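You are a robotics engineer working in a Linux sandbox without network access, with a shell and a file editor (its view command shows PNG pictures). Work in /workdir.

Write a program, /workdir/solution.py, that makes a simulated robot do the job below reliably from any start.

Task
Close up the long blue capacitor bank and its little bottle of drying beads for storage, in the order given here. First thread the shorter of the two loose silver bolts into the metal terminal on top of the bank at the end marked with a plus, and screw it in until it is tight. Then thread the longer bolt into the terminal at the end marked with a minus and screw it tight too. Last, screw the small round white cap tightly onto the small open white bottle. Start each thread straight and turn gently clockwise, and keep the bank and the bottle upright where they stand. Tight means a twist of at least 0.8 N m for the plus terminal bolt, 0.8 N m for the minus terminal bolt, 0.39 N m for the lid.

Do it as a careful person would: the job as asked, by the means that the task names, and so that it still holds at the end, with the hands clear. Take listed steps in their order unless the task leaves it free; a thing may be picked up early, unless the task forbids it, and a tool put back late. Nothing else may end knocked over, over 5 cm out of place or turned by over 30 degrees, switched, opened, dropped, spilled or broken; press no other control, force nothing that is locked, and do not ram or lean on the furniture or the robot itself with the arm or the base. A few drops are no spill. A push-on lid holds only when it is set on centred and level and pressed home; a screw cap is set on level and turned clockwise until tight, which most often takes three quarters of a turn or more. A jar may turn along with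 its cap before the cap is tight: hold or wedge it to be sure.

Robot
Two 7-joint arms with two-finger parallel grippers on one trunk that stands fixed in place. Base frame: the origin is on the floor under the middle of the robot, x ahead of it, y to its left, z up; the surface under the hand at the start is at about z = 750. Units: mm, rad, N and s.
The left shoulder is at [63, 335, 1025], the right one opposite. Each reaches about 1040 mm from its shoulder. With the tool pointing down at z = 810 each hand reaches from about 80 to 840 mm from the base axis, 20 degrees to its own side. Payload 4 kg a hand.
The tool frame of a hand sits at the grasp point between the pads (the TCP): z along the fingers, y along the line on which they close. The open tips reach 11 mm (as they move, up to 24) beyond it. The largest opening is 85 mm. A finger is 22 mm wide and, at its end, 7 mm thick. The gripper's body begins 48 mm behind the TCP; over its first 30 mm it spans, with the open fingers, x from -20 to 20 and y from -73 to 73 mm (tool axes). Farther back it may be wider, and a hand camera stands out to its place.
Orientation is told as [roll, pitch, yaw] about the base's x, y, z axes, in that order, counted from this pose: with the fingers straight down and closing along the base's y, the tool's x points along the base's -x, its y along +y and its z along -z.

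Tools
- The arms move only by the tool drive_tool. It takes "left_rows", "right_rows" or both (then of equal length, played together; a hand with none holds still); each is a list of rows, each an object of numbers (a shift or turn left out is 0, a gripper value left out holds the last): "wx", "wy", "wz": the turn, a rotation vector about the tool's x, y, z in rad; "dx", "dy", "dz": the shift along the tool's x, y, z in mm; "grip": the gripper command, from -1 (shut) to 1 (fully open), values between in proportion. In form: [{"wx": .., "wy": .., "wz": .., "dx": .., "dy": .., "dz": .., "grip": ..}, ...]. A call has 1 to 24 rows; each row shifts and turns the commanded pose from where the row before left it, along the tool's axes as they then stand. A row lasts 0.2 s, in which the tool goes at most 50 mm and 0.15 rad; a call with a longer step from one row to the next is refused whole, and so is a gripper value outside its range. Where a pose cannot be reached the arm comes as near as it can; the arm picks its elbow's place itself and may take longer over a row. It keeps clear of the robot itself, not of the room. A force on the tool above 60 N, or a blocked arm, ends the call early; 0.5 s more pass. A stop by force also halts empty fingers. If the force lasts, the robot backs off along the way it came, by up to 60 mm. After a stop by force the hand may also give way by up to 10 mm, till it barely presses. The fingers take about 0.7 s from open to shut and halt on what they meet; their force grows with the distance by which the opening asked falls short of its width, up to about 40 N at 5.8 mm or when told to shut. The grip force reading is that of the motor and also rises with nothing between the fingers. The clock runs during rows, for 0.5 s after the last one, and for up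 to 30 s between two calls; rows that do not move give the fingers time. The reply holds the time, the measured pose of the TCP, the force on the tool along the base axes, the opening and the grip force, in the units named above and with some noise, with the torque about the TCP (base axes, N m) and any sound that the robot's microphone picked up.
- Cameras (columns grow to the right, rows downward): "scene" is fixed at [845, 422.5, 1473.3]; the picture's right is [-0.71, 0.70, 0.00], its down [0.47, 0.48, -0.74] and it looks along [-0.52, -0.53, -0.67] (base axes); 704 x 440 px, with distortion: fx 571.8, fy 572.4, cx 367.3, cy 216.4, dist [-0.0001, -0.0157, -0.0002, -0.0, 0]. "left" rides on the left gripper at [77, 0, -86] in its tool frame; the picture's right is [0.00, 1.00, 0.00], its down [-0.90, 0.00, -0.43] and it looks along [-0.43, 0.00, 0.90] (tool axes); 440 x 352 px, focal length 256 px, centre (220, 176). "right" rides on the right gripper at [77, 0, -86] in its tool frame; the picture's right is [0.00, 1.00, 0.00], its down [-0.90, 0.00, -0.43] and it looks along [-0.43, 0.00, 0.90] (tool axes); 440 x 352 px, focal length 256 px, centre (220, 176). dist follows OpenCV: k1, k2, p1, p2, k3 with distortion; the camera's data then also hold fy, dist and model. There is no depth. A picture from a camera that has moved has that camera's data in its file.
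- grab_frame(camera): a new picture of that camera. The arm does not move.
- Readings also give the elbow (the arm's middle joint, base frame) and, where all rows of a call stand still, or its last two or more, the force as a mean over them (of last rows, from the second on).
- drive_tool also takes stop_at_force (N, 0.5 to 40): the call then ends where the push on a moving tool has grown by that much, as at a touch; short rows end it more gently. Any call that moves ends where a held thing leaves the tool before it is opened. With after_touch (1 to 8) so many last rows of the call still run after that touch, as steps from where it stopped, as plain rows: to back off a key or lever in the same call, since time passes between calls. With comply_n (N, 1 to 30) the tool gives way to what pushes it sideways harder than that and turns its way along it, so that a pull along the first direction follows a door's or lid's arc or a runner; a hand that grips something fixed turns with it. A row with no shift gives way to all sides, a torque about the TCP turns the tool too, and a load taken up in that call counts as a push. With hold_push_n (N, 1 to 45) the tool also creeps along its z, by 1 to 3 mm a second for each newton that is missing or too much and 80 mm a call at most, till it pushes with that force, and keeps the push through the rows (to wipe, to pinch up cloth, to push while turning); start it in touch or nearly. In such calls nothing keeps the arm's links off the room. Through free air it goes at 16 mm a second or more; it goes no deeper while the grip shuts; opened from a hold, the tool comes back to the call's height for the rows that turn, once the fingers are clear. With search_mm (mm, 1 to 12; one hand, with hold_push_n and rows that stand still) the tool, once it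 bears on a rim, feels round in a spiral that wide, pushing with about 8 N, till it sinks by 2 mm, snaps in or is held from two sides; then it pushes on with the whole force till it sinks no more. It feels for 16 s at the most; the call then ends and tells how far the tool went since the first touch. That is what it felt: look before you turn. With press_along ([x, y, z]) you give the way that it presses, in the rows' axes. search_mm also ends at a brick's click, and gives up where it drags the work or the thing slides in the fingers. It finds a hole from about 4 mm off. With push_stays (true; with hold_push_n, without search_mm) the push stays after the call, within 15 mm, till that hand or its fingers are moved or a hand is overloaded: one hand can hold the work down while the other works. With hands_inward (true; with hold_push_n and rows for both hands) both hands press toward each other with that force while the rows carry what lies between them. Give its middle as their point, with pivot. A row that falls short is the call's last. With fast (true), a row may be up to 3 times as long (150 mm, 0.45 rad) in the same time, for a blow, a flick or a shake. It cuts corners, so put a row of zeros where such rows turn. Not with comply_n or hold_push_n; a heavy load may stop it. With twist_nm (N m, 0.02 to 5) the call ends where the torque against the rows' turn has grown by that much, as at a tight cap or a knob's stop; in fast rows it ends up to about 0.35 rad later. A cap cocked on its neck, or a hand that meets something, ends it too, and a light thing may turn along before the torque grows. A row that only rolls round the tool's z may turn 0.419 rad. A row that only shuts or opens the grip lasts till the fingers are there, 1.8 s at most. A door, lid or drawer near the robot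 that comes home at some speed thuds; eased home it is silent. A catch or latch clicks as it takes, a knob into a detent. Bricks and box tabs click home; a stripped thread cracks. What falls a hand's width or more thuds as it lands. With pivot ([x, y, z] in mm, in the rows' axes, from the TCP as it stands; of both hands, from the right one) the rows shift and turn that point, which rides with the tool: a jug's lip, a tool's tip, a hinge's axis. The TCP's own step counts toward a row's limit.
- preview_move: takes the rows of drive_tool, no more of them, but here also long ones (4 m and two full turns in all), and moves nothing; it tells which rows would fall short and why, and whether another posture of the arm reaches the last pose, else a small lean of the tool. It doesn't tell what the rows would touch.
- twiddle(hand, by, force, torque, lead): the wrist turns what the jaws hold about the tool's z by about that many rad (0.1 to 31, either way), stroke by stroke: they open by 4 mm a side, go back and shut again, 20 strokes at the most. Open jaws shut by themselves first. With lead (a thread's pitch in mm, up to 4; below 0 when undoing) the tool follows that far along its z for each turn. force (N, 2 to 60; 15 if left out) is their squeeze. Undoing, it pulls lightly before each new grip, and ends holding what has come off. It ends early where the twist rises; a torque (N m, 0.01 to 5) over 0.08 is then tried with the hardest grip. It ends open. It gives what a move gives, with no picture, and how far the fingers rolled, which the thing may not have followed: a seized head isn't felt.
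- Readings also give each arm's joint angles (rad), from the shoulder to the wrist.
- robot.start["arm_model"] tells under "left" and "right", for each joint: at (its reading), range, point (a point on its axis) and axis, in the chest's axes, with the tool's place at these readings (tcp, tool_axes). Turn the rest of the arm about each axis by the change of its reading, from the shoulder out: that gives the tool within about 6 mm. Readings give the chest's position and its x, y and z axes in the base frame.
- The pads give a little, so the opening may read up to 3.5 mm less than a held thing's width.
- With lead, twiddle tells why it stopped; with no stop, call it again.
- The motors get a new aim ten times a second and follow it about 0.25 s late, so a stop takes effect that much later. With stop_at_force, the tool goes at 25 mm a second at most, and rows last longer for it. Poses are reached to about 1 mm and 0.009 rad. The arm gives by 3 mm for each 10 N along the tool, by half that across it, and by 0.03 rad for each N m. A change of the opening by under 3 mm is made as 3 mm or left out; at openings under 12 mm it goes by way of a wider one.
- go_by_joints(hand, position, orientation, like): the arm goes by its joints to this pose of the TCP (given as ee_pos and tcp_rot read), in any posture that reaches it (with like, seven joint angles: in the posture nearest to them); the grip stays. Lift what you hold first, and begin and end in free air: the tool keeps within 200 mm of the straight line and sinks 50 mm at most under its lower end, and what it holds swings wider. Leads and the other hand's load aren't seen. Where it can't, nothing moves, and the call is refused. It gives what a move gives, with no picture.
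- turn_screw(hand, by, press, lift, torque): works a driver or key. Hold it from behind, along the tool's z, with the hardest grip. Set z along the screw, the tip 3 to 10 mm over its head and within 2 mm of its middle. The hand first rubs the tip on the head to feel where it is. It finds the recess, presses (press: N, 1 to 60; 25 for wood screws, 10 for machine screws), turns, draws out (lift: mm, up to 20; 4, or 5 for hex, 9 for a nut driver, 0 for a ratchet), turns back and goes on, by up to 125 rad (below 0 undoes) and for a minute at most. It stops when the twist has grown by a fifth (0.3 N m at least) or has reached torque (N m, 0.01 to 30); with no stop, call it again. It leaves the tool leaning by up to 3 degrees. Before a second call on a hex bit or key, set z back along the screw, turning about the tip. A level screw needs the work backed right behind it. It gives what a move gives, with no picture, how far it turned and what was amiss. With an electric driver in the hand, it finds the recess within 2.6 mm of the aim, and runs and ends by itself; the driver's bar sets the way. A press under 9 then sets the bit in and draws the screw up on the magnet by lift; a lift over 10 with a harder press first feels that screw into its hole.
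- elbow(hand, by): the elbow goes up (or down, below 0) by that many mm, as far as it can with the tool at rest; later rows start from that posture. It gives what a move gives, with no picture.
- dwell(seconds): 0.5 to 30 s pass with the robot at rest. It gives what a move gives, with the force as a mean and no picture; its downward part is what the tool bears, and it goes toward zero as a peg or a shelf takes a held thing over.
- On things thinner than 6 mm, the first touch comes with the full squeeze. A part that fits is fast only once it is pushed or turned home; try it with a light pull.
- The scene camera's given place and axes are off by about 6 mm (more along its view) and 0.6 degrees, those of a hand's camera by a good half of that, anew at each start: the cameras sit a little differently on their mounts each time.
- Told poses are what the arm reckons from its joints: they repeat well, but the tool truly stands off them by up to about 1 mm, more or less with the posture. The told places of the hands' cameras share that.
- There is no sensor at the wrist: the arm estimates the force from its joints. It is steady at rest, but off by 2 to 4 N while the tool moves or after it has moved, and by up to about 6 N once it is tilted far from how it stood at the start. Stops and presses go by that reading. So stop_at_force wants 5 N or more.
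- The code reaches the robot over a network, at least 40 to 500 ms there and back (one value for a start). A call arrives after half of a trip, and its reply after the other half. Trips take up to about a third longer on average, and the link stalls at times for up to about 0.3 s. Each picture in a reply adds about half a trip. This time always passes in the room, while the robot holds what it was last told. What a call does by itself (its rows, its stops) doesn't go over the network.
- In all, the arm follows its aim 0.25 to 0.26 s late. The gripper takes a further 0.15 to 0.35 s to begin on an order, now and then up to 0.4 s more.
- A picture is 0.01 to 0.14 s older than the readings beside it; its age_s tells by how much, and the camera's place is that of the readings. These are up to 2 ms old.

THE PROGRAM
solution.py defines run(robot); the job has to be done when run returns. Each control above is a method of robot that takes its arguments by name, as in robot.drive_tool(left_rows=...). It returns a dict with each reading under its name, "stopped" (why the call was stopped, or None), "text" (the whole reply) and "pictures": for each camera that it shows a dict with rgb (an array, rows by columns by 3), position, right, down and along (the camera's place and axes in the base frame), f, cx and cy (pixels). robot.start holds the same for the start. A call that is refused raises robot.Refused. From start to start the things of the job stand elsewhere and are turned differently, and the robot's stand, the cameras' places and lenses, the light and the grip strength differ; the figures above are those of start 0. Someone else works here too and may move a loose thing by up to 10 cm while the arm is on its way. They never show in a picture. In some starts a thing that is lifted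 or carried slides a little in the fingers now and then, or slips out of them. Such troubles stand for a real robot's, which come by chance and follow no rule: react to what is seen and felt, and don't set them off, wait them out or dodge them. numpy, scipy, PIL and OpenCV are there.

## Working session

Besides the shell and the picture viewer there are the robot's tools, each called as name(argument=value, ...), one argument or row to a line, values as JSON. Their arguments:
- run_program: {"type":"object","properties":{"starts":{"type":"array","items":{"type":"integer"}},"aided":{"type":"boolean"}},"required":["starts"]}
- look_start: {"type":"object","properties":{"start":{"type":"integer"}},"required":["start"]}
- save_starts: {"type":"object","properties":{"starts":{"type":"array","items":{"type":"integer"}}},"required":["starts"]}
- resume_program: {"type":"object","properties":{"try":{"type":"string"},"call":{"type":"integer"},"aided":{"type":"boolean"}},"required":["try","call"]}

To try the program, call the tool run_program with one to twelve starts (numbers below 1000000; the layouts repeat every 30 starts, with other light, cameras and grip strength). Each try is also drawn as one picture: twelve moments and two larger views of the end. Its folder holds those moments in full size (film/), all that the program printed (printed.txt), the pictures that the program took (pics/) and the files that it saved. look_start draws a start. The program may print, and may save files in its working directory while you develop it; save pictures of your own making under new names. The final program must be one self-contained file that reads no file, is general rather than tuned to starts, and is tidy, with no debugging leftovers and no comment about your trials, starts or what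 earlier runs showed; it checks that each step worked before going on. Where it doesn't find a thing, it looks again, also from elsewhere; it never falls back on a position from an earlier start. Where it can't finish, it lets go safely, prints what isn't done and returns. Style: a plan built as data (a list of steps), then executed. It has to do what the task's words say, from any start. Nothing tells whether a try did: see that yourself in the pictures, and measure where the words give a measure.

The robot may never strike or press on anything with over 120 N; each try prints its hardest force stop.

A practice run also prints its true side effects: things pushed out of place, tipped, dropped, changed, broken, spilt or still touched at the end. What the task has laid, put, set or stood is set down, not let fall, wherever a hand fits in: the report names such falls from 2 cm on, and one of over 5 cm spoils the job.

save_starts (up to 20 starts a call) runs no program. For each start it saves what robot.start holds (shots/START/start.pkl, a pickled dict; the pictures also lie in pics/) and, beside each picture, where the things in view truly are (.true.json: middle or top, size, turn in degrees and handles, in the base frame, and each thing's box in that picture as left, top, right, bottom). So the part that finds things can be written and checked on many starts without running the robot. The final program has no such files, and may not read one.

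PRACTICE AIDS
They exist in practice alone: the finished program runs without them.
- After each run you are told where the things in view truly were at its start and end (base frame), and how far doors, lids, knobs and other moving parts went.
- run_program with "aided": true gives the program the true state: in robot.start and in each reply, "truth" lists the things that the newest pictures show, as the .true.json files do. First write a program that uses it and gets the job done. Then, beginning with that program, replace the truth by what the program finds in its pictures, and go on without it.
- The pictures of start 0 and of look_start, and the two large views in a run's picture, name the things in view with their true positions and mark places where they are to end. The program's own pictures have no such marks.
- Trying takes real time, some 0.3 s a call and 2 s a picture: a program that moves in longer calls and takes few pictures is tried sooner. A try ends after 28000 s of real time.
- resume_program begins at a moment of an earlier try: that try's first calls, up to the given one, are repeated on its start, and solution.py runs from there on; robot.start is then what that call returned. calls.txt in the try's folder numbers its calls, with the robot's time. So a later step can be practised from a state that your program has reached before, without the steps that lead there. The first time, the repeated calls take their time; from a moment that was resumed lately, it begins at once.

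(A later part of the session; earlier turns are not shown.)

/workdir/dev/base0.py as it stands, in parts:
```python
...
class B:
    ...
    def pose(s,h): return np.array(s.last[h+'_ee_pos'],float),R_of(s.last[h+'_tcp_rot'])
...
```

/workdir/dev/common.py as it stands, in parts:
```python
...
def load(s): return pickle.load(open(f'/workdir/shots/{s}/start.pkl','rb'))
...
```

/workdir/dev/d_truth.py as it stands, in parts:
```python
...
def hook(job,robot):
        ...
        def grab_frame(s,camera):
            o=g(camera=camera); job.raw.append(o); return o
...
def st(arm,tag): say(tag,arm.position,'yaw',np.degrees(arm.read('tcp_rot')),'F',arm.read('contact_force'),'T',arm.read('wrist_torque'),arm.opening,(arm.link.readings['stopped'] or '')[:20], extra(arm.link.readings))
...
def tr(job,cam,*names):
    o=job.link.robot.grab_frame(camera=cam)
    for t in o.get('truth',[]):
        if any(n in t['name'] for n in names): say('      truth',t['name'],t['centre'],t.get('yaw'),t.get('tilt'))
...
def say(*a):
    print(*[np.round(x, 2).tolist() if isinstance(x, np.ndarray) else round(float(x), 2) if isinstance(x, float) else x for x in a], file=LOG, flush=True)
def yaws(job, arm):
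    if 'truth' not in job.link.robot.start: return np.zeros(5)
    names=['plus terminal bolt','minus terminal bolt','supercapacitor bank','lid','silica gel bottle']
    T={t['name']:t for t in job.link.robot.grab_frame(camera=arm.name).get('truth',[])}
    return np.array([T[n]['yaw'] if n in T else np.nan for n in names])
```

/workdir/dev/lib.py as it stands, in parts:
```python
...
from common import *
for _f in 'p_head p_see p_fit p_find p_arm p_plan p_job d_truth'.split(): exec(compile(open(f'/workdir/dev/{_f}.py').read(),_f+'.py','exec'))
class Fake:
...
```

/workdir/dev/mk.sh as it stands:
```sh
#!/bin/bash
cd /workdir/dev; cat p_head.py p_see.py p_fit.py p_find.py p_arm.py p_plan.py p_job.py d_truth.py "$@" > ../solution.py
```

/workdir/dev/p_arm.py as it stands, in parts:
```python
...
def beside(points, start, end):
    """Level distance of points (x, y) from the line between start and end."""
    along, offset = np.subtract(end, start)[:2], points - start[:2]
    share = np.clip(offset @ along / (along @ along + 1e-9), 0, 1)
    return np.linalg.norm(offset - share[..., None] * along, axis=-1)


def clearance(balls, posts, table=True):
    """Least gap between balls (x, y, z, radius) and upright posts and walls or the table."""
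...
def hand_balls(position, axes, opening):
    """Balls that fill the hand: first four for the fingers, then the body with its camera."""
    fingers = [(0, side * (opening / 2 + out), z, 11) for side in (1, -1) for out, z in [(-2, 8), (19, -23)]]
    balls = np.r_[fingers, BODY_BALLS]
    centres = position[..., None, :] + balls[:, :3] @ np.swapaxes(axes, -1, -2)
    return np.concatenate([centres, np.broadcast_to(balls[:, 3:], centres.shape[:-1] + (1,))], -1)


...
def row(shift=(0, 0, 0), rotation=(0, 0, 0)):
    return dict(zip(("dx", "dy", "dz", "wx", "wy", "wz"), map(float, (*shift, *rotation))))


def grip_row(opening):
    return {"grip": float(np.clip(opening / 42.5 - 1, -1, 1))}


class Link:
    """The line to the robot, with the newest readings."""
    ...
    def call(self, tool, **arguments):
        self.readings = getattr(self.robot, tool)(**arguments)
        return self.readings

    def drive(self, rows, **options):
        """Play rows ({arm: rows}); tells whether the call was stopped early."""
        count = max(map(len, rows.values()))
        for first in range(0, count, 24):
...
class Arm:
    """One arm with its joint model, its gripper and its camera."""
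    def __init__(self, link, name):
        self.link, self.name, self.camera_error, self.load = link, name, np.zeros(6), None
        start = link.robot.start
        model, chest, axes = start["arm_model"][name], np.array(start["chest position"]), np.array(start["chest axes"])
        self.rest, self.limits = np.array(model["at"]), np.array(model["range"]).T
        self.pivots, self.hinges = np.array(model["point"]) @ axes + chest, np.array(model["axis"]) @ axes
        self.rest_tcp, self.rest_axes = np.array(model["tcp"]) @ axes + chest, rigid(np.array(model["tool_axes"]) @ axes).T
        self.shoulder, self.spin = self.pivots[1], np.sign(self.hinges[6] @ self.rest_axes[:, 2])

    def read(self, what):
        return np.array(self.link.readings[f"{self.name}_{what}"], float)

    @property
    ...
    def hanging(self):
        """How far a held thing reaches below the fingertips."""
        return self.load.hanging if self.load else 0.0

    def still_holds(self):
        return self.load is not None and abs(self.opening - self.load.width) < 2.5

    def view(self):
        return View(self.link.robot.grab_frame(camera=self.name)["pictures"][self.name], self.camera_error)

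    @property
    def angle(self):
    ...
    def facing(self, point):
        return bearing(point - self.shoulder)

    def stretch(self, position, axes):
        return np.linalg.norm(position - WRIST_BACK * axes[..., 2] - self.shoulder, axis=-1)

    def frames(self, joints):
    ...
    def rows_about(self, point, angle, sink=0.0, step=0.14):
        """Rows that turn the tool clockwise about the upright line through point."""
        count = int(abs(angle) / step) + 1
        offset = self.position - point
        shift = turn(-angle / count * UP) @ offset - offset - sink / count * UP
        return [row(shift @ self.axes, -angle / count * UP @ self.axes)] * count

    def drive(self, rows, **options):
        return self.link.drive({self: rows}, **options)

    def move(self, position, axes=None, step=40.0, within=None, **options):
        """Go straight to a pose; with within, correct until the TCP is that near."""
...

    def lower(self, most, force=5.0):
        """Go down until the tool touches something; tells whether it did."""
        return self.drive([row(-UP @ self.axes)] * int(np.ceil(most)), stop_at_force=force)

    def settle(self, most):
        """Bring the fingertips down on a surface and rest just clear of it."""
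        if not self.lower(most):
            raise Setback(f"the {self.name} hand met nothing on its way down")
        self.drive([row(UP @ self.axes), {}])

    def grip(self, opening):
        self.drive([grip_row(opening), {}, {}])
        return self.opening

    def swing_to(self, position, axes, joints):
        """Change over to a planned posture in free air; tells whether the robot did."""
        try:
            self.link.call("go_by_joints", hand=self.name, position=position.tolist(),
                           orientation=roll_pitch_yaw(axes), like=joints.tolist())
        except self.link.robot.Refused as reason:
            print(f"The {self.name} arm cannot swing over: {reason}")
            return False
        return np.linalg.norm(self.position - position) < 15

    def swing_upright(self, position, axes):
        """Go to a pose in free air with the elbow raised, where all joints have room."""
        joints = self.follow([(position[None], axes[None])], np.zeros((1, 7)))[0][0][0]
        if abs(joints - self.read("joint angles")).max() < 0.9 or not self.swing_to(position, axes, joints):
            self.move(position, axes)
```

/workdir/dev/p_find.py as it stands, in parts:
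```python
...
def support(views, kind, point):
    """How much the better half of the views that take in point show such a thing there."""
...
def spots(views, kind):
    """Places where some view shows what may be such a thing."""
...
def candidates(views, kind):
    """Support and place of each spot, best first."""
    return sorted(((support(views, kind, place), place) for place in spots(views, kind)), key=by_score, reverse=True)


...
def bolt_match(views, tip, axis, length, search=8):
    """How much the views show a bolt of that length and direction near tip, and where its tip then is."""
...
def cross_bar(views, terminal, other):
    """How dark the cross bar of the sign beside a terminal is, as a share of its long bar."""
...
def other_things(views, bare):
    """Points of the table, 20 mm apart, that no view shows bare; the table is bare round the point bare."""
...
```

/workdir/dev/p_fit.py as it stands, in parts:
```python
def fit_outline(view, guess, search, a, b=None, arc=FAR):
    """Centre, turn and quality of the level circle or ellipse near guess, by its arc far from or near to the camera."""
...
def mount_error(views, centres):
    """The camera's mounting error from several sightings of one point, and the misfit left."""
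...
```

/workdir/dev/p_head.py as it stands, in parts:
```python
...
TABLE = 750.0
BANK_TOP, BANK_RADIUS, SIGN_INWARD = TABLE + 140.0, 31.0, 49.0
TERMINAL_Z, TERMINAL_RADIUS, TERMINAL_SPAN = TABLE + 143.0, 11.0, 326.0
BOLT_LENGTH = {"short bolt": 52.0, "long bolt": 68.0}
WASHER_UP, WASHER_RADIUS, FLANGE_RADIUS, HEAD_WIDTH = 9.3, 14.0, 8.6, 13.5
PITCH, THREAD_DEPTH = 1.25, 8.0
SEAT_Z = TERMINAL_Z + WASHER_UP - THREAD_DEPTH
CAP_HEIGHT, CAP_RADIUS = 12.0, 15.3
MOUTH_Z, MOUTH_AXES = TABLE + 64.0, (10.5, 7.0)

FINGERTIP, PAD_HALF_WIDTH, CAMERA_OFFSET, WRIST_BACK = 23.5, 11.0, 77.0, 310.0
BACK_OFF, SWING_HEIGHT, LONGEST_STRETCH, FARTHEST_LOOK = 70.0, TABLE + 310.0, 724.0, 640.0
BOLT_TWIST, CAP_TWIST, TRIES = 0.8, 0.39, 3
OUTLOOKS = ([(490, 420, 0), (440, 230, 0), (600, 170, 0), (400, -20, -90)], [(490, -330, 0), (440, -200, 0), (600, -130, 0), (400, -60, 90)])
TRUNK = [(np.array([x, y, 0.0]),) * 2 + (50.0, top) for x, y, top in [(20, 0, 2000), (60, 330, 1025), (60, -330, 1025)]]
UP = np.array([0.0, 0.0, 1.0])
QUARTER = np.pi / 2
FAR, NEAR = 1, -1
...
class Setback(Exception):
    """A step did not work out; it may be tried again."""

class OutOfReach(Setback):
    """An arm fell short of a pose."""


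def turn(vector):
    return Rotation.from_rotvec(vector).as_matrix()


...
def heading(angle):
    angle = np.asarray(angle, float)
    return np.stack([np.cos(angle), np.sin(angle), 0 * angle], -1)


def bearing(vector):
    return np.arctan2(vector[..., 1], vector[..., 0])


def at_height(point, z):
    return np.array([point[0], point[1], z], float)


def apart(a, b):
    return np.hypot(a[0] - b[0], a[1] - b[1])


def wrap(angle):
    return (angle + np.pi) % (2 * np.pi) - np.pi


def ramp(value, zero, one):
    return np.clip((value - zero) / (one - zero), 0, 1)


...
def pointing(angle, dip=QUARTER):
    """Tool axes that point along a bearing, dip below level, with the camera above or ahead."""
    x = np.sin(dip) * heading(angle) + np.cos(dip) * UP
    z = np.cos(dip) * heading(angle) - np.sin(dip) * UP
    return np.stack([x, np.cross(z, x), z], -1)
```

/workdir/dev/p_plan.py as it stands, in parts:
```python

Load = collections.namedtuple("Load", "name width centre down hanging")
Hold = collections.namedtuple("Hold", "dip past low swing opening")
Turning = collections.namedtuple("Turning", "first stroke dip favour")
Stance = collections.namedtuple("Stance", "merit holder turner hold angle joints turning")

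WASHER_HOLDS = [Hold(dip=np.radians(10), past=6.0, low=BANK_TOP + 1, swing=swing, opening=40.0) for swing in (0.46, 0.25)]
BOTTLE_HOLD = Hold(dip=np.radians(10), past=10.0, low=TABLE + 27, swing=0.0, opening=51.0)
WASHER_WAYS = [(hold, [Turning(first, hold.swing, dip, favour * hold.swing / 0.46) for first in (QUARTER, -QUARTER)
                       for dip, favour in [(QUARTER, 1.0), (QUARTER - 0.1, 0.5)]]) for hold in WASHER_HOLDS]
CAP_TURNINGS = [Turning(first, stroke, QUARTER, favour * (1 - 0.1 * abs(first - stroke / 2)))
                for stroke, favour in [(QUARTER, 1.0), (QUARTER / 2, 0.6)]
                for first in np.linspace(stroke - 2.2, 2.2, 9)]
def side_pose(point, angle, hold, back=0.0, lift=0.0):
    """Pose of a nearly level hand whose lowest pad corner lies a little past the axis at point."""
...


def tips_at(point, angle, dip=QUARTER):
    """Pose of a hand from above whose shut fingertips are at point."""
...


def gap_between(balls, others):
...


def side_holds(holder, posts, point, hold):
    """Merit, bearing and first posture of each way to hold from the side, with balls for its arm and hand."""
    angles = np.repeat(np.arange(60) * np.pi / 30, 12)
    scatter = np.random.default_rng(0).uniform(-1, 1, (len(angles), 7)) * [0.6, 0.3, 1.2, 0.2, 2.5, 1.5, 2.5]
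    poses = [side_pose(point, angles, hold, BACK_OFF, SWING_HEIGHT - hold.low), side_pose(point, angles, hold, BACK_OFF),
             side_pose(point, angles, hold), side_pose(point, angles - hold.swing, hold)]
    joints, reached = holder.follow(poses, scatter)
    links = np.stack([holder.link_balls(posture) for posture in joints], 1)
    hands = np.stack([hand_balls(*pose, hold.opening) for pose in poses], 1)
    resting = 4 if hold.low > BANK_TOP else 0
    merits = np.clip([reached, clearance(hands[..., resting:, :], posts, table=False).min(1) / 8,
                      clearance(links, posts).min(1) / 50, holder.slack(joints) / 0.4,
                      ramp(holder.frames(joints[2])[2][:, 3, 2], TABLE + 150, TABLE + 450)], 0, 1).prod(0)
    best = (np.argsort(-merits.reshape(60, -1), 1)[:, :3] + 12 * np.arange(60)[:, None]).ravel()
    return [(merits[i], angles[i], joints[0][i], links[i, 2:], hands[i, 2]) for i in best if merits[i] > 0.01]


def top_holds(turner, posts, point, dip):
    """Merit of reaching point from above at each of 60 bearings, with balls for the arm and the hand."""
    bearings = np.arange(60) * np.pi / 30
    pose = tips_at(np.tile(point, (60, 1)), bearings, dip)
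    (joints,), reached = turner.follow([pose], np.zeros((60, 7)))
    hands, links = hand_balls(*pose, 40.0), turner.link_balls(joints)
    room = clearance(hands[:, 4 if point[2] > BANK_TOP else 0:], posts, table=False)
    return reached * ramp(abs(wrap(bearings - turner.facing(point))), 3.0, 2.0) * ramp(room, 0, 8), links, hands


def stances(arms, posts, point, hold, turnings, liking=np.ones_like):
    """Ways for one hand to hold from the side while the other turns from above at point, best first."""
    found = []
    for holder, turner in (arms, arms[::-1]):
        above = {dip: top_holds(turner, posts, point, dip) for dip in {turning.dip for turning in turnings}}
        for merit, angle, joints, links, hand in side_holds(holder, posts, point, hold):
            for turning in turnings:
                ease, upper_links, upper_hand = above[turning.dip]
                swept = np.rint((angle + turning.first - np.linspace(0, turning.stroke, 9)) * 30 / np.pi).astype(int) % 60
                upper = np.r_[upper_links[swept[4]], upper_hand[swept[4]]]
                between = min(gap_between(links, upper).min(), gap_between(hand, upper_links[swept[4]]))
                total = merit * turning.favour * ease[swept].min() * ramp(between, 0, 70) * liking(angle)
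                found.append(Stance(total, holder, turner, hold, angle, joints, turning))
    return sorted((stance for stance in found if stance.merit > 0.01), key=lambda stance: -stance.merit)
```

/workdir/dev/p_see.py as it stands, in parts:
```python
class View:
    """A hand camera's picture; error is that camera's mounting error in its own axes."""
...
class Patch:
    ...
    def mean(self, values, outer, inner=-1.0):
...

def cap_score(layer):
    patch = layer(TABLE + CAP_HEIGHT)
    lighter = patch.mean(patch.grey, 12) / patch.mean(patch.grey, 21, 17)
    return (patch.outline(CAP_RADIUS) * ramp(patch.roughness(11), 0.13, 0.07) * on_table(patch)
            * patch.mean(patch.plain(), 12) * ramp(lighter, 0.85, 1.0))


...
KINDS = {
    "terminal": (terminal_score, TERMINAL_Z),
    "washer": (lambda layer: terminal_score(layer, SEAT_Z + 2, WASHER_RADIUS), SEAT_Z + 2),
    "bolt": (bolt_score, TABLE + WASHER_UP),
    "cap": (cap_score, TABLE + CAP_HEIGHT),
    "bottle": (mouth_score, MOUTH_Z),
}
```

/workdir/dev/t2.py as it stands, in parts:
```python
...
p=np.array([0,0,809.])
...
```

```bash
cd /workdir/dev; cp p_job.py old_job2.py; python - <<'E'
def edit(name, *pairs):
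    s=open(name).read()
    for a,b in pairs:
        assert s.count(a)==1,(name,a,s.count(a))
        s=s.replace(a,b)
    open(name,'w').write(s)

edit('p_head.py',
('WASHER_UP, WASHER_RADIUS, FLANGE_RADIUS, HEAD_WIDTH = 9.3, 14.0, 8.6, 13.5','WASHER_UP, WASHER_RADIUS, FLANGE_DOWN, FLANGE_RADIUS = 9.3, 14.0, 7.0, 8.6'),
('MOUTH_Z, MOUTH_AXES = TABLE + 64.0, (10.5, 7.0)','MOUTH_Z, MOUTH_AXES, BOTTLE_AXES = TABLE + 64.0, (10.5, 7.0), (20.5, 14.0)\nCAPPED_Z = MOUTH_Z + 6.5'),
('FINGERTIP, PAD_HALF_WIDTH, CAMERA_OFFSET, WRIST_BACK = 23.5, 11.0, 77.0, 310.0','FINGERTIP, PAD_HALF_WIDTH, WRIST_BACK, CAMERA = 23.5, 11.0, 310.0, np.array([77.0, 0.0, -86.0])'),
('BACK_OFF, SWING_HEIGHT, LONGEST_STRETCH, FARTHEST_LOOK = 70.0, TABLE + 310.0, 724.0, 640.0','STRETCH, FARTHEST_LOOK = (295.0, 727.0), 640.0\nBACK_OFF, PASSING_HEIGHT, SWING_HEIGHT = 70.0, TABLE + 230.0, TABLE + 310.0'),
('0.8, 0.39, 3','0.8, 0.39, 5'),
('''class OutOfReach(Setback):
    """An arm fell short of a pose."""
''','''class OutOfReach(Setback):
    """An arm fell short of a pose."""


class Hopeless(Setback):
    """A step cannot be done from where the robot stands."""
'''))

edit('p_see.py',
('''def cap_score(layer):
    patch = layer(TABLE + CAP_HEIGHT)''','''def cap_score(layer, z=TABLE + CAP_HEIGHT):
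    patch = layer(z)'''),
('''    "bottle": (mouth_score, MOUTH_Z),
''','''    "bottle": (mouth_score, MOUTH_Z),
    "capped bottle": (lambda layer: cap_score(layer, CAPPED_Z), CAPPED_Z),
'''))

edit('p_arm.py',
('''        self.readings = getattr(self.robot, tool)(**arguments)
        return self.readings
''','''        try:
            self.readings = getattr(self.robot, tool)(**arguments)
        except self.robot.Refused as reason:
            raise Setback(f"the robot refused: {reason}") from reason
        return self.readings
'''),
('''self.rest_axes[:, 2])

''','''self.rest_axes[:, 2])
        berth = np.array([480.0, 1.75 * self.shoulder[1], SWING_HEIGHT])
        self.berth = berth, pointing(self.facing(berth))

'''),
('''        """How far a held thing reaches below the fingertips."""''','''        """How far a held thing may reach below the fingertips, should it slide."""'''),
('''        return View(self.link.robot.grab_frame(camera=self.name)["pictures"][self.name], self.camera_error)''',
 '''        return View(self.link.robot.grab_frame(camera=self.name)["pictures"][self.name], self.camera_error)'''),
('''    def stretch(self, position, axes):
        return np.linalg.norm(position - WRIST_BACK * axes[..., 2] - self.shoulder, axis=-1)
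''','''    def ease(self, position, axes):
        """Zero for a pose out of reach, else a little less than one, the more the arm has to stretch."""
        stretch = np.linalg.norm(position - WRIST_BACK * axes[..., 2] - self.shoulder, axis=-1)
        return (stretch > STRETCH[0]) * (stretch < STRETCH[1]) * (1 - 0.1 * ramp(stretch, 450, STRETCH[1]))
'''),
('''    def lower(self, most, force=5.0):
        """Go down until the tool touches something; tells whether it did."""
        return self.drive([row(-UP @ self.axes)] * int(np.ceil(most)), stop_at_force=force)

    def settle(self, most):
        """Bring the fingertips down on a surface and rest just clear of it."""
        if not self.lower(most):
            raise Setback(f"the {self.name} hand met nothing on its way down")
        self.drive([row(UP @ self.axes), {}])

    def grip(self, opening):
        self.drive([grip_row(opening), {}, {}])
        return self.opening
''','''    def touch_down(self, most, force=5.0):
        """Go down until the fingertips, or what they hold, meet something."""
        self.check_load()
        touched = self.drive([row(-UP @ self.axes)] * int(most), stop_at_force=force)
        self.check_load()
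        if not touched:
            raise Setback(f"the {self.name} hand met nothing on its way down")

    def rise(self, height):
        count = int(height / 10) + 1
        self.drive([row(height / count * UP @ self.axes)] * count + [{}])

    def grip(self, opening):
        self.drive([grip_row(opening), {}, {}])
        return self.opening

    def take(self, what, width, tolerance=2.5):
        if abs(self.grip(0) - width) > tolerance:
            raise Setback(f"the {self.name} hand missed the {what}")

    def let_go(self):
        self.load = None
        if self.read("grasp_force") > 5 or self.opening < 5:
            self.grip(self.opening + 14)
'''),
('''    def still_holds(self):
        return self.load is not None and abs(self.opening - self.load.width) < 2.5
''','''    def still_holds(self):
        return self.load is not None and self.opening > self.load.width - 5

    def check_load(self):
        if self.load and not self.still_holds():
            raise Setback(f"the {self.load.name} slipped from the fingers")
'''),
('''        except self.link.robot.Refused as reason:
            print(f"The {self.name} arm cannot swing over: {reason}")
            return False
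        return np.linalg.norm(self.position - position) < 15
''','''        except Setback:
            return False
        return np.linalg.norm(self.position - position) < 15
'''))

edit('p_plan.py',
('Load = collections.namedtuple("Load", "name width centre down hanging")','Load = collections.namedtuple("Load", "name width centre hanging origin")\nReach = collections.namedtuple("Reach", "merit arm offset axes dip depth")\nLean = collections.namedtuple("Lean", "dip stroke favour")'),
('"merit holder turner hold angle joints turning")','"merit holder turner hold angle joints turning gateway")'),
('''WASHER_HOLDS = [Hold(dip=np.radians(10), past=6.0, low=BANK_TOP + 1, swing=swing, opening=40.0) for swing in (0.46, 0.25)]
''','''HAND_COLUMN = np.array([(0, 0, 0, 40), (0, 0, 100, 105), (0, 0, 200, 70), (0, 0, WRIST_BACK, 60)])
LEANS = [Lean(QUARTER, np.pi, 1.0)] + [Lean(QUARTER - lean, 2 * np.pi / 3, 0.9 - 0.5 * lean) for lean in (0.15, 0.3, 0.45)]
GRIP_DEPTHS = [(24.0, 1.0), (16.0, 0.5), (8.0, 0.2)]
WASHER_HOLDS = [(Hold(dip=np.radians(10), past=6.0, low=BANK_TOP + 1, swing=swing, opening=40.0), liking)
                for swing, liking in [(0.46, 1.0), (0.25, 0.05)]]
'''),
('''favour * hold.swing / 0.46) for first in (QUARTER, -QUARTER)
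                       for dip, favour in [(QUARTER, 1.0), (QUARTER - 0.1, 0.5)]]) for hold in WASHER_HOLDS]''',
'''favour * liking) for first in (QUARTER, -QUARTER)
                       for dip, favour in [(QUARTER, 1.0), (QUARTER - 0.1, 0.5)]]) for hold, liking in WASHER_HOLDS]'''),
('''def side_holds(''','''def reach_down(arm, posts, place, rise, depth, dip, opening):
    """The roomiest way to bring the pads, to a depth, round a point that is rise above place, with place in sight."""
    aside = np.radians(np.arange(-150, 151, 10))
    axes = pointing(arm.facing(place) + aside, dip)
    offsets = rise * UP + (depth - FINGERTIP) * axes[..., 2]
    room = clearance(hand_balls(place + offsets, axes, opening), posts, table=False)
    sight_line = place + np.linspace(0, 1, 9)[:, None] * (offsets + axes @ CAMERA + (depth + 15) * UP)[:, None]
    in_sight = clearance(np.pad(sight_line, [(0, 0), (0, 0), (0, 1)]), posts, table=False)
    merits = ramp(room, 0, 15) * ramp(in_sight, 4, 14) * (1 - 0.05 * abs(aside)) * (1 + 0.1 * ramp(room, 15, 40))
    merits *= arm.ease(place + offsets, axes) * arm.ease(at_height(place, PASSING_HEIGHT), axes)
    best = merits.argmax()
    return Reach(merits[best], arm, offsets[best], axes[best], dip, depth)


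def leans(arms, point):
    """Merit, arm and lean of each way to turn something from above with the fingertips at point."""
    return [(lean.favour * arm.ease(*tips_at(point, arm.facing(point) + np.array([0, lean.stroke / 2]), lean.dip)).min(), arm, lean)
            for arm in arms for lean in LEANS]


def gateway(turner, point, angle, obstacles):
    """Merit and place of the better spot beside the holding hand by which the upper one comes and goes."""
    found = []
    for side in (QUARTER, -QUARTER):
        place = at_height(point + 130 * heading(angle + side), PASSING_HEIGHT)
        path = np.pad(np.linspace(turner.berth[0], place, 12), [(0, 0), (0, 1)])
        gap = gap_between(np.vstack(path[:, None] + HAND_COLUMN), obstacles)
        found.append((ramp(gap, 0, 30) * turner.ease(place, pointing(0.0)) * (1 - apart(place, turner.berth[0]) / 1e4), place))
    return max(found, key=by_score)


def side_holds('''),
('''    return reached * ramp(abs(wrap''','''    reached = reached * turner.ease(at_height(point, PASSING_HEIGHT - 8), pose[1])
    return reached * ramp(abs(wrap'''),
('''            for turning in turnings:
''','''            passage, spot = gateway(turner, point, angle, np.vstack([*links, hand]))
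            for turning in turnings:
'''),
('''total = merit * turning.favour''','''total = merit * passage * turning.favour'''),
('''joints, turning))''','''joints, turning, spot))'''),
('''if stance.merit > 0.01), key''','''if stance.merit > 0.002), key'''),
)
E
cat > p_table.py <<'E'


class Table:
    """What is known of the things on the table, and how the arms get about among them and look at them."""

    def __init__(self, robot):
        self.link = Link(robot)
        self.arms = Arm(self.link, "left"), Arm(self.link, "right")
        self.places, self.mounted, self.clutter, self.pictures, self.surveys = {}, {}, [], [], 0

    def other(self, arm):
        return self.arms[arm is self.arms[0]]

    def posts(self, without=()):
        """What stands on the table, as upright posts and walls: start, end, radius, top."""
        sizes = {name: (WASHER_RADIUS, length - WASHER_UP) for name, length in BOLT_LENGTH.items()}
        sizes.update(cap=(CAP_RADIUS, 0.0), bottle=(BOTTLE_AXES[0], 10.0))
        places = {**self.places, **{name: self.places[base] + WASHER_UP * UP for name, base in self.mounted.items()}}
        posts = [(places[name], places[name], radius, places[name][2] + rise)
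                 for name, (radius, rise) in sizes.items() if name in places and name not in without]
        if "plus" in places:
            posts.append((places["plus"], places["minus"], BANK_RADIUS, TERMINAL_Z))
        return posts + ([] if "clutter" in without else [(point, point, 8.0, TABLE + 110) for point in self.clutter])

    def floor(self, start, end):
        """The lowest TCP height at which an empty upright hand passes from start to end."""
        path = np.linspace(start[:2], end[:2], 20)
        tops = [top for a, b, radius, top in self.posts() if beside(path, a, b).min() < radius + 110]
        return max(tops + [TABLE + 70 if "plus" in self.places else TERMINAL_Z]) + FINGERTIP + 12

    def travel(self, arm, position, axes, **options):
        """Up, across and down."""
        height = self.floor(arm.position, position) + arm.hanging
        if arm.position[2] < height - 3:
            arm.move(at_height(arm.position, height))
        if position[2] < height - 3:
            arm.move(at_height(position, height), axes)
        arm.move(position, axes, **options)

    def park(self, arm):
        if apart(arm.position, arm.berth[0]) > 20:
            with contextlib.suppress(OutOfReach):
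                self.travel(arm, *arm.berth)
            arm.swing_upright(*arm.berth)

    def views(self):
        return [View(picture, arm.camera_error) for arm, picture in self.pictures]

    def look(self, arm):
        """A new view, kept for the search for things."""
        view = arm.view()
        self.pictures.append((arm, view.picture))
        return view

    def look_closely(self, point):
        """Two views of point from just above it, from either side."""
        arm = min(self.arms, key=lambda arm: apart(arm.shoulder, point))
        self.park(self.other(arm))
        views = []
        for side in (-1, 1):
            axes = pointing(arm.facing(point) + side * QUARTER)
            place = at_height(point - 15 * axes[:, 0], self.floor(point, point) + 25)
            place += min(0, FARTHEST_LOOK - apart(place, arm.shoulder)) * heading(arm.facing(place))
            self.travel(arm, place, axes)
            views.append(self.look(arm))
        return views

    def sight(self, views, what, guess, search, *half_axes, arc=FAR):
        """Centre and turn of a round or oval thing that should be near guess."""
        fits = [fit_outline(view, guess, search, *half_axes, arc=arc) for view in views]
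        for centre, angle, quality in fits: say("  sight", what, centre, "off", (centre - guess)[:2], np.degrees(angle), quality)  #D
        fits = [(centre, np.exp(2j * angle)) for centre, angle, quality in fits if quality > 0.3]
        if not fits:
            raise Setback(f"the {what} is not where it was")
        centres, turns = zip(*fits)
        return np.mean(centres, 0), np.angle(sum(turns)) / 2

    def survey(self):
        """Take pictures from high above; each further survey takes them from other places."""
        self.pictures = []
        if not self.surveys:
            for arm in self.arms:
                self.pictures.append((arm, self.link.robot.start["pictures"][arm.name]))
                arm.swing_upright(*arm.berth)
        shift = min(self.surveys, 1) * heading(2.4 * self.surveys)
        self.surveys += 1
        for arm, outlooks in zip(self.arms, OUTLOOKS):
            self.park(self.other(arm))
            for x, y, degrees in outlooks:
                with contextlib.suppress(OutOfReach):
                    self.travel(arm, [x, y, SWING_HEIGHT + 10] + 40 * shift, pointing(np.radians(degrees) + 0.5 * shift[1]))
                self.look(arm)

    def find_cap(self):
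        """Find the cap on the table or, once it has been handled, on the bottle."""
        views = self.views()
        score, place = max(candidates(views, "cap") + [(0.0, None)], key=by_score)
        say("  cap", score, place)  #D
        if score > 0.35:
            self.places["cap"] = place
            self.mounted.pop("cap", None)
        elif "cap" not in self.mounted:
            if "bottle" not in self.places or support(views, "capped bottle", at_height(self.places["bottle"], CAPPED_Z)) < 0.25:
                raise Setback("the cap is not to be seen")
            self.mounted["cap"] = "bottle"

    def calibrate(self, hand):
        """Find how a hand's camera sits on its mount by looking at the cap from six sides."""
        arm = self.arms[hand == "right"]
        self.park(self.other(arm))
        cap, views, centres = self.places["cap"], [], []
        for side, back, aside, rise in [(1, 60, 0, 120), (1, 10, -60, 0), (1, 10, 60, 0), (-1, 10, -60, 0), (-1, 10, 60, 0), (-1, 60, 0, 120)]:
            axes = pointing(arm.facing(cap) + side * QUARTER)
            self.travel(arm, at_height(cap - axes @ [back, aside, 0], self.floor(cap, cap) + rise), axes)
            views.append(self.look(arm))
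            centres.append(self.sight(views[-1:], "cap", cap, 25, CAP_RADIUS)[0])
        error, cap, misfit = mount_error(views, centres)
        say("CAL", hand, error * [1, 1, 1, 1000, 1000, 1000], cap, misfit)  #D
        if misfit > 1.0:
            raise Setback("the sightings of the cap disagree")
        arm.camera_error, self.places["cap"] = error, cap

    def find_bank(self):
        """Find both terminals; once their signs are known, each keeps the name of the nearer old place."""
        views, known = self.views(), [self.places[end] for end in ("plus", "minus") if end in self.places]
        found = candidates(views, "terminal") + (candidates(views, "washer") if known else [])
        say("  bank", [(round(float(s), 2), p.round().tolist()) for s, p in found if s > 0.12])  #D
        pairs = [(one * two, a, b) for one, a in found for two, b in found
                 if min(one, two) > 0.15 and abs(apart(a, b) - TERMINAL_SPAN) < 8
                 and (not known or apart(a, known[0]) < apart(b, known[0]))]
        if pairs:
            ends = max(pairs, key=by_score)[1:]
            if not known or max(map(apart, ends, known)) > 4:
                self.places["plus"], self.places["minus"] = (at_height(end, TERMINAL_Z) for end in ends)
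        elif not any(score > 0.3 and apart(place, end) < 4 for score, place in found for end in known):
            raise Setback("the bank's terminals are not to be seen")

    def read_signs(self):
        ends = [self.places["plus"], self.places["minus"]]
        bars = [cross_bar(self.look_closely(end), end, other) for end, other in (ends, ends[::-1])]
        say("  signs", np.array(bars))  #D
        if max(bars) < 0.35 or min(bars) > 0.5 * max(bars):
            raise Setback("the signs on the bank cannot be told apart")
        self.places["plus"], self.places["minus"] = ends if bars[0] > bars[1] else ends[::-1]

    def find_bottle(self):
        kind = "capped bottle" if "cap" in self.mounted else "bottle"
        known = [at_height(self.places["bottle"], KINDS[kind][1])] if "bottle" in self.places else []
        for place in [place for _, place in candidates(self.views(), kind)[:3]] + known:
            score = support(self.look_closely(place), kind, place)
            say("  " + kind, place, score)  #D
            if score > 0.15:
                self.places["bottle"] = at_height(place, MOUTH_Z)
                return
        raise Setback("the bottle is not to be seen")

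    def standing_bolt(self, bolt):
        """Where the washer of a bolt is that stands on the table."""
        views, length = self.views(), BOLT_LENGTH[bolt]
        taken = [self.places[name] for name in ("cap", "bottle") if name in self.places]
        places = [at_height(place, TABLE) for place in spots(views, "bolt") if all(apart(place, other) > 28 for other in taken)]
        found = sorted((bolt_match(views, place, UP, length) for place in places), key=by_score, reverse=True)
        for score, tip in found[:3]:
            if score > 0.12:
                views = self.look_closely(tip)
                matches = {name: bolt_match(views, tip, UP, size) for name, size in BOLT_LENGTH.items()}
                say("  " + bolt, score, tip, {k: round(float(v[0]), 2) for k, v in matches.items()})  #D
                if matches[bolt][0] >= max(0.25, *map(by_score, matches.values())):
                    return matches[bolt][1] + WASHER_UP * UP
        return None

    def bolt_on_bank(self):
        """Where the washer of a loose bolt is that has come to stand on top of the bank."""
        plus, minus = self.places["plus"], self.places["minus"]
        taken = [self.places[base] for base in self.mounted.values()]
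        found = [place for score, place in candidates(self.views(), "washer")
                 if score > 0.12 and beside(place[:2], plus, minus) < BANK_RADIUS and all(apart(place, other) > 20 for other in taken)]
        for place in found[:3]:
            on_terminal = min(apart(place, plus), apart(place, minus)) < TERMINAL_RADIUS + 3
            washer, views = at_height(place, (TERMINAL_Z if on_terminal else BANK_TOP) + WASHER_UP), self.look_closely(place)
            fits = [fit_outline(view, washer, 8, WASHER_RADIUS) for view in views]
            say("  on bank", washer, [(c.round(1).tolist(), round(float(q), 2)) for c, _, q in fits], support(views, "washer", place))  #D
            if min(quality for _, _, quality in fits) > 0.4 and apart(fits[0][0], fits[1][0]) < 4:
                return (fits[0][0] + fits[1][0]) / 2
        return None

    def find_bolt(self, bolt):
        if bolt not in self.mounted:
            self.places.pop(bolt, None)
            for search in (functools.partial(self.standing_bolt, bolt), self.bolt_on_bank):
                if (place := search()) is not None:
                    self.places[bolt] = place
                    return
            raise Setback(f"the {bolt} is not to be seen")

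    def find_clutter(self):
        points = other_things(self.views(), self.places.get("cap", self.places["bottle"]))
        for start, end, radius, _ in self.posts(["clutter"]):
            points = points[beside(points[:, :2], start, end) > radius + 42]
        self.clutter = list(points)
        say("  clutter", len(points), {k: v.round(1).tolist() for k, v in self.places.items()})  #D
E
cat > p_job.py <<'E'


def peak(twists):
    """The greatest mean of three readings in a row."""
    return np.convolve(twists, np.ones(3) / 3).max()


def ring(radius):
    return list(radius * heading(np.arange(6) * np.pi / 3))


class Job(Table):
    """The work of the hands."""

    def __init__(self, robot):
        super().__init__(robot)
        self.stance, self.lean, self.bottle_lie = None, None, 0.0

    def carrier(self):
        return next(arm for arm in self.arms if arm.load)

    def reach(self, arm, name, *how):
        """The best way for an arm to reach down to a thing; a way that comes near the clutter counts for less."""
        clear, close = (reach_down(arm, self.posts(without), self.places[name], *how) for without in ([name], [name, "clutter"]))
        return max(clear, close._replace(merit=0.1 * close.merit), key=by_score)

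    def pick(self, name, radius, width, hanging, reach):
        """Take a thing from above, after two looks at its round top or washer."""
        arm, axes, place = reach.arm, reach.axes, self.places[name]
        say("  pick", name, arm.name, reach.merit, "angle", np.degrees(bearing(axes[:, 0])), "dip", np.degrees(reach.dip), reach.depth)  #D
        self.park(self.other(arm))
        arm.grip(width + 17)
        self.travel(arm, place + reach.offset + (reach.depth + 47) * UP, axes, within=1.5)
        place = self.sight([arm.view()], name, place, 14, radius)[0]
        arm.move(place + reach.offset + (reach.depth + 15) * UP, axes, within=0.5)
        self.places[name] = place = self.sight([arm.view()], name, place, 4, radius)[0]
        arm.move(place + reach.offset, axes, step=5, within=0.5, stop_at_force=10)
        arm.take(name, width)
        st(arm, "  gripped")  #D
        arm.load = Load(name, width, (self.places.pop(name) - arm.position) @ arm.axes, hanging, (arm.position, axes))
        arm.rise(25)
        arm.check_load()

    def put_back(self, arm):
        position, axes = arm.load.origin
        with contextlib.suppress(Setback):
            self.travel(arm, position + 30 * UP, axes)
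        arm.touch_down(arm.position[2] - TABLE)

    def bolt_leans(self, bolt, terminal):
        found = [way for way in leans(self.arms, self.places[terminal] + (BOLT_LENGTH[bolt] + 12) * UP) if way[0] > 0]
        if not found:
            raise Hopeless(f"the {terminal} terminal is out of reach")
        return found

    def pick_bolt(self, bolt, terminal):
        """Take a bolt by the flange under its head, well down the pads, leaning where reach or room call for it."""
        if bolt in self.mounted:
            return
        flange = BOLT_LENGTH[bolt] - FLANGE_DOWN
        ways = [(merit * liking * reach.merit, reach, lean) for merit, arm, lean in self.bolt_leans(bolt, terminal)
                for depth, liking in GRIP_DEPTHS for reach in [self.reach(arm, bolt, flange - WASHER_UP, depth, lean.dip, 34)]]
        merit, reach, self.lean = max(ways, key=by_score)
        if not merit:
            raise Setback(f"there is no room to take the {bolt}")
        self.pick(bolt, WASHER_RADIUS, 2 * FLANGE_RADIUS, flange, reach)

    def start_bolt(self, bolt, terminal):
        """Stand the bolt on its hole and turn it under a light push until it withstands a pull."""
        if bolt in self.mounted:
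            return
        arm, hole, stroke = self.carrier(), self.places[terminal], self.lean.stroke
        angle = arm.facing(hole) + stroke / 2
        hover, axes = tips_at(hole + (arm.hanging + 12) * UP - 25 * heading(angle), angle, self.lean.dip)
        self.travel(arm, hover, axes, within=1.5)
        self.places[terminal] = hole = self.sight([arm.view()], "terminal", hole, 14, TERMINAL_RADIUS)[0]
        aim = hole - axes @ arm.load.centre
        for offset in [0 * UP, 0 * UP, *ring(1.8)]:
            arm.move(at_height(aim, arm.position[2]), axes, within=0.7)
            arm.touch_down(48, force=7)
            st(arm, "  touch")  #D
            washer = self.sight([arm.view()], bolt, hole + (WASHER_UP - 1) * UP, 8, WASHER_RADIUS, arc=NEAR)[0]
            aim = at_height(arm.position + hole + offset - washer, arm.position[2] + 4)
            arm.move(aim, axes, within=0.5)
            arm.touch_down(12, force=7)
            st(arm, "  touch")  #D
            arm.drive(arm.rows_about(hole + offset, stroke), hold_push_n=6, press_along=(-UP @ axes).tolist())
            height = arm.position[2]
            st(arm, "  turned")  #D
            arm.drive([row(UP @ axes)] * 9 + [{}])
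            st(arm, "  pulled")  #D
            arm.check_load()
            if arm.position[2] < height + 2.5:
                arm.drive([row(-5 * UP @ axes), {}])
                arm.let_go()
                self.mounted[bolt] = terminal
                return
        raise Setback("the thread did not catch")

    def run_down(self, bolt, terminal):
        """Turn a started bolt by its flange, stroke by stroke; once it is seated the fingers slide round it."""
        _, arm, lean = max(self.bolt_leans(bolt, terminal), key=by_score)
        hole = self.places[terminal]
        axes = pointing(arm.facing(hole) + lean.stroke / 2, lean.dip)
        position = hole + (BOLT_LENGTH[bolt] - THREAD_DEPTH - FLANGE_DOWN) * UP + (7 - FINGERTIP) * axes[:, 2]
        say("  lean", arm.name, np.degrees(lean.dip))  #D
        self.park(self.other(arm))
        arm.grip(31)
        self.travel(arm, position + 28 * UP, axes, within=1.0)
        arm.move(position, axes, step=5, stop_at_force=10)
        for _ in range(round(2 * np.pi / lean.stroke * (THREAD_DEPTH / PITCH + 0.5))):
            arm.move(position, axes, within=0.7)
            arm.take(bolt, 2 * FLANGE_RADIUS)
            if arm.drive(arm.rows_about(hole, lean.stroke, PITCH * lean.stroke / (2 * np.pi))):
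                raise Setback("the hand was stopped while it turned")
            st(arm, f"  stroke tw {arm.twist(hole):.2f} {yaws(self, arm)[:3]}")  #D
            arm.grip(31)
        arm.rise(35)
        self.places[terminal] = at_height(self.sight([arm.view()], "washer", at_height(hole, SEAT_Z), 6, WASHER_RADIUS)[0], TERMINAL_Z)

    def take_stance(self, point, without, ways, liking=np.ones_like):
        """Choose how both hands work at point, and swing the holding one in, a little short of it."""
        for ignored in (without, without + ["clutter"]):
            posts = self.posts(ignored) + TRUNK
            found = [stance for hold, turnings in ways for stance in stances(self.arms, posts, point, hold, turnings, liking)]
            for stance in sorted(found, key=by_score, reverse=True)[:12]:
                holder, hold = stance.holder, stance.hold
                self.park(stance.turner)
                self.park(holder)
                holder.grip(hold.opening)
                say("  stance", stance.merit, holder.name, np.degrees(stance.angle), np.degrees(np.array(stance.turning[:3])), stance.joints, stance.gateway)  #D
                if holder.swing_to(*side_pose(point, stance.angle, hold, BACK_OFF, SWING_HEIGHT - hold.low), stance.joints):
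                    self.stance = stance, point
                    holder.move(*side_pose(point, stance.angle, hold, BACK_OFF, 70))
                    holder.move(*side_pose(point, stance.angle, hold, BACK_OFF, 12), stop_at_force=15)
                    return stance
        raise Setback("the arms find no way to work there together")

    def bring_turner(self, opening):
        """Bring the upper hand in past the holding one, to above the work; gives its axes."""
        stance, point = self.stance
        above, axes = tips_at(at_height(point, PASSING_HEIGHT - FINGERTIP), stance.angle + stance.turning.first, stance.turning.dip)
        stance.turner.grip(opening)
        stance.turner.move(stance.gateway, axes)
        stance.turner.move(above, axes)
        return axes

    def leave_stance(self):
        (stance, point), self.stance = self.stance, None
        holder, turner = stance.holder, stance.turner
        for arm in (turner, holder):
            arm.let_go()
        with contextlib.suppress(Setback):
            if apart(turner.position, point) < 100:
                turner.move(at_height(turner.position, PASSING_HEIGHT))
                turner.move(stance.gateway)
            self.park(turner)
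        holder.grip(stance.hold.opening)
        holder.move(side_pose(point, holder.angle, stance.hold, BACK_OFF, 12)[0])
        holder.move(at_height(holder.position, SWING_HEIGHT))
        holder.swing_upright(*holder.berth)

    def turn_stepwise(self, centres, gauge, steps, enough=np.inf):
        """Turn hands clockwise about their centres in small steps; gives what gauge reads after each."""
        twists = []
        while len(twists) < steps and peak(twists + [0]) < enough:
            if self.link.drive({arm: arm.rows_about(centre, 0.04, step=0.021) + [{}] * 3 for arm, centre in centres.items()}):
                raise Setback("a hand was stopped while it tightened")
            twists.append(gauge())
        say("   twists", np.array(twists), "peak", peak(twists), [float(arm.read("grasp_force")) for arm in self.arms], yaws(self, self.stance[0].turner))  #D
        return twists

    def tighten_bolt(self, bolt, terminal):
        """One hand's grip is too weak for the twist, so both take the washer, from the side and from above, and turn it."""
        washer = at_height(self.places[terminal], SEAT_Z)
        stance = self.take_stance(at_height(washer, BANK_TOP + 1), [bolt], WASHER_WAYS)
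        holder, turner, hold = stance.holder, stance.turner, stance.hold
        holder.move(*side_pose(washer, stance.angle, hold, 30, 12), within=1.0)
        centre = self.sight([holder.view()], "washer", washer, 5, WASHER_RADIUS)[0]
        holder.move(*side_pose(centre, stance.angle, hold, 0, 5), step=12, within=0.6, stop_at_force=10)
        holder.touch_down(20)
        holder.rise(1)
        st(holder, "  side touch")  #D
        axes = self.bring_turner(hold.opening)
        turner.move(at_height(washer, BANK_TOP + 40) - FINGERTIP * axes[:, 2], axes, within=1.0, stop_at_force=10)
        turner.move(at_height(washer, BANK_TOP + 10) - FINGERTIP * axes[:, 2], axes, within=0.5, stop_at_force=10)
        turner.touch_down(24)
        turner.rise(1)
        st(turner, "  top touch")  #D
        twist = self.twist_washer({holder: centre, turner: washer}, hold)
        self.leave_stance()
        if twist < 0.55:
            raise Setback(f"the {bolt} still turns freely")
        if twist < BOLT_TWIST:
            print(f"The {bolt} is as tight as both hands can turn it, but they felt only {twist:.2f} N m.")

    def twist_washer(self, centres, hold):
        """Turn with both hands, pass by pass, until the twist is ample or grows no more; gives the twist reached."""
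        angles, steps, peaks, idle = {arm: arm.angle for arm in centres}, int(hold.swing / 0.04), [], 0.0

        def sweep(enough=np.inf):
            twists = self.turn_stepwise(centres, lambda: sum(arm.twist(centre) for arm, centre in centres.items()) - idle, steps, enough)
            self.link.drive({arm: [grip_row(hold.opening), {}, {}] for arm in centres})
            self.link.drive({arm: arm.rows_about(centre, wrap(arm.angle - angles[arm])) + [{}] for arm, centre in centres.items()})
            return twists

        idle, ample = np.mean(sweep()), 1.45 * BOLT_TWIST
        for _ in range(6):
            for arm in centres:
                arm.take("washer", 2 * WASHER_RADIUS)
            peaks.append(peak(sweep(ample)))
            if max(peaks) >= ample or (max(peaks) > BOLT_TWIST + 0.1 and sum(twist > 0.55 for twist in peaks) >= 3):
                break
        return max(peaks)

    def pick_cap(self):
        """Note how the bottle stands, and take the cap with the arm that reaches both best."""
        if "cap" in self.mounted:
            return
        mouth = self.places["bottle"]
        self.places["bottle"], self.bottle_lie = self.sight(self.look_closely(mouth), "bottle", mouth, 12, *MOUTH_AXES)
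        ways = [(reach.merit * self.over_bottle(arm).merit, reach) for arm in self.arms
                for reach in [self.reach(arm, "cap", 0, CAP_HEIGHT - 2, QUARTER, 48)]]
        merit, reach = max(ways, key=by_score)
        if not merit:
            raise Setback("neither arm reaches both the cap and the bottle")
        self.pick("cap", CAP_RADIUS, 2 * CAP_RADIUS, CAP_HEIGHT, reach)

    def over_bottle(self, arm):
        return self.reach(arm, "bottle", CAPPED_Z - MOUTH_Z, CAP_HEIGHT - 2, QUARTER, 45)

    def set_cap(self):
        """Set the cap level on the neck; the height at which it touches tells whether it sits over the rim or on it."""
        if "cap" in self.mounted:
            return
        arm, mouth = self.carrier(), self.places["bottle"]
        axes = self.over_bottle(arm).axes
        self.travel(arm, mouth + (CAP_HEIGHT + 22) * UP - axes @ arm.load.centre - 28 * axes[:, 0], axes, within=1.5)
        views = [arm.view()]
        self.places["bottle"] = mouth = self.sight(views, "bottle", mouth, 10, *MOUTH_AXES)[0]
        cap = self.sight(views, "cap", arm.position + arm.axes @ arm.load.centre, 8, CAP_RADIUS)[0] - arm.position
        arm.move(mouth + (CAP_HEIGHT + 12) * UP - cap, axes, within=1.0)
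        for offset in [0 * UP, *ring(1.0), *ring(2.0), *ring(3.2)]:
            arm.move(mouth + offset + (CAP_HEIGHT + 3) * UP - cap, axes, step=5, within=0.5)
            arm.touch_down(22)
            st(arm, f"  cap top {arm.position[2] + cap[2]:.1f} off {(arm.position + cap - mouth)[:2].round(1)}")  #D
            if arm.position[2] + cap[2] < CAPPED_Z + 2:
                arm.let_go()
                self.mounted["cap"] = "bottle"
                arm.rise(25)
                tr(self, arm.name, "lid", "bottle")  #D
                return
            arm.rise(3)
        raise Setback("the cap does not go over the neck")

    def bottle_askew(self, angle):
        """How far the bottle's long axis is turned from a holding hand's bearing."""
        return wrap(2 * (self.bottle_lie - angle)) / 2

    def hold_bottle(self):
        """Hold the bottle from the side, best so that its oval body wedges against the cap's turn, and come down round the cap."""
        def liking(angle):
            return 0.2 + 0.8 * ramp(abs(self.bottle_askew(angle - 0.44)), 1.05, 0.7)

        cap = at_height(self.places["bottle"], CAPPED_Z)
        stance = self.take_stance(at_height(cap, MOUTH_Z - 5), ["bottle", "cap"], [(BOTTLE_HOLD, CAP_TURNINGS)], liking)
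        holder, turner, hold = stance.holder, stance.turner, stance.hold
        holder.move(*side_pose(cap, stance.angle, hold, 45, 12), within=1.0, stop_at_force=15)
        self.sight([holder.view()], "cap", cap, 8, CAP_RADIUS)
        holder.move(*side_pose(cap, stance.angle, hold), step=12, within=0.6, stop_at_force=10)
        holder.take("bottle", sum(BOTTLE_AXES), 10)
        st(holder, f"  side grip, askew {np.degrees(self.bottle_askew(stance.angle)):.0f}")  #D
        axes = self.bring_turner(46)
        turner.move(cap + (FINGERTIP + 30) * UP, axes, within=1.0)
        cap = self.sight([turner.view()], "cap", cap, 8, CAP_RADIUS)[0]
        self.places["bottle"] = at_height(cap, MOUTH_Z)
        tr(self, turner.name, "lid", "bottle")  #D
        turner.move(cap + (FINGERTIP - CAP_HEIGHT + 2.5) * UP, axes, step=10, within=0.5, stop_at_force=10)

    def screw_cap(self):
        """Turn the cap in strokes until it resists, then in small steps until it is tight."""
        stance, mouth = self.stance[0], self.places["bottle"]
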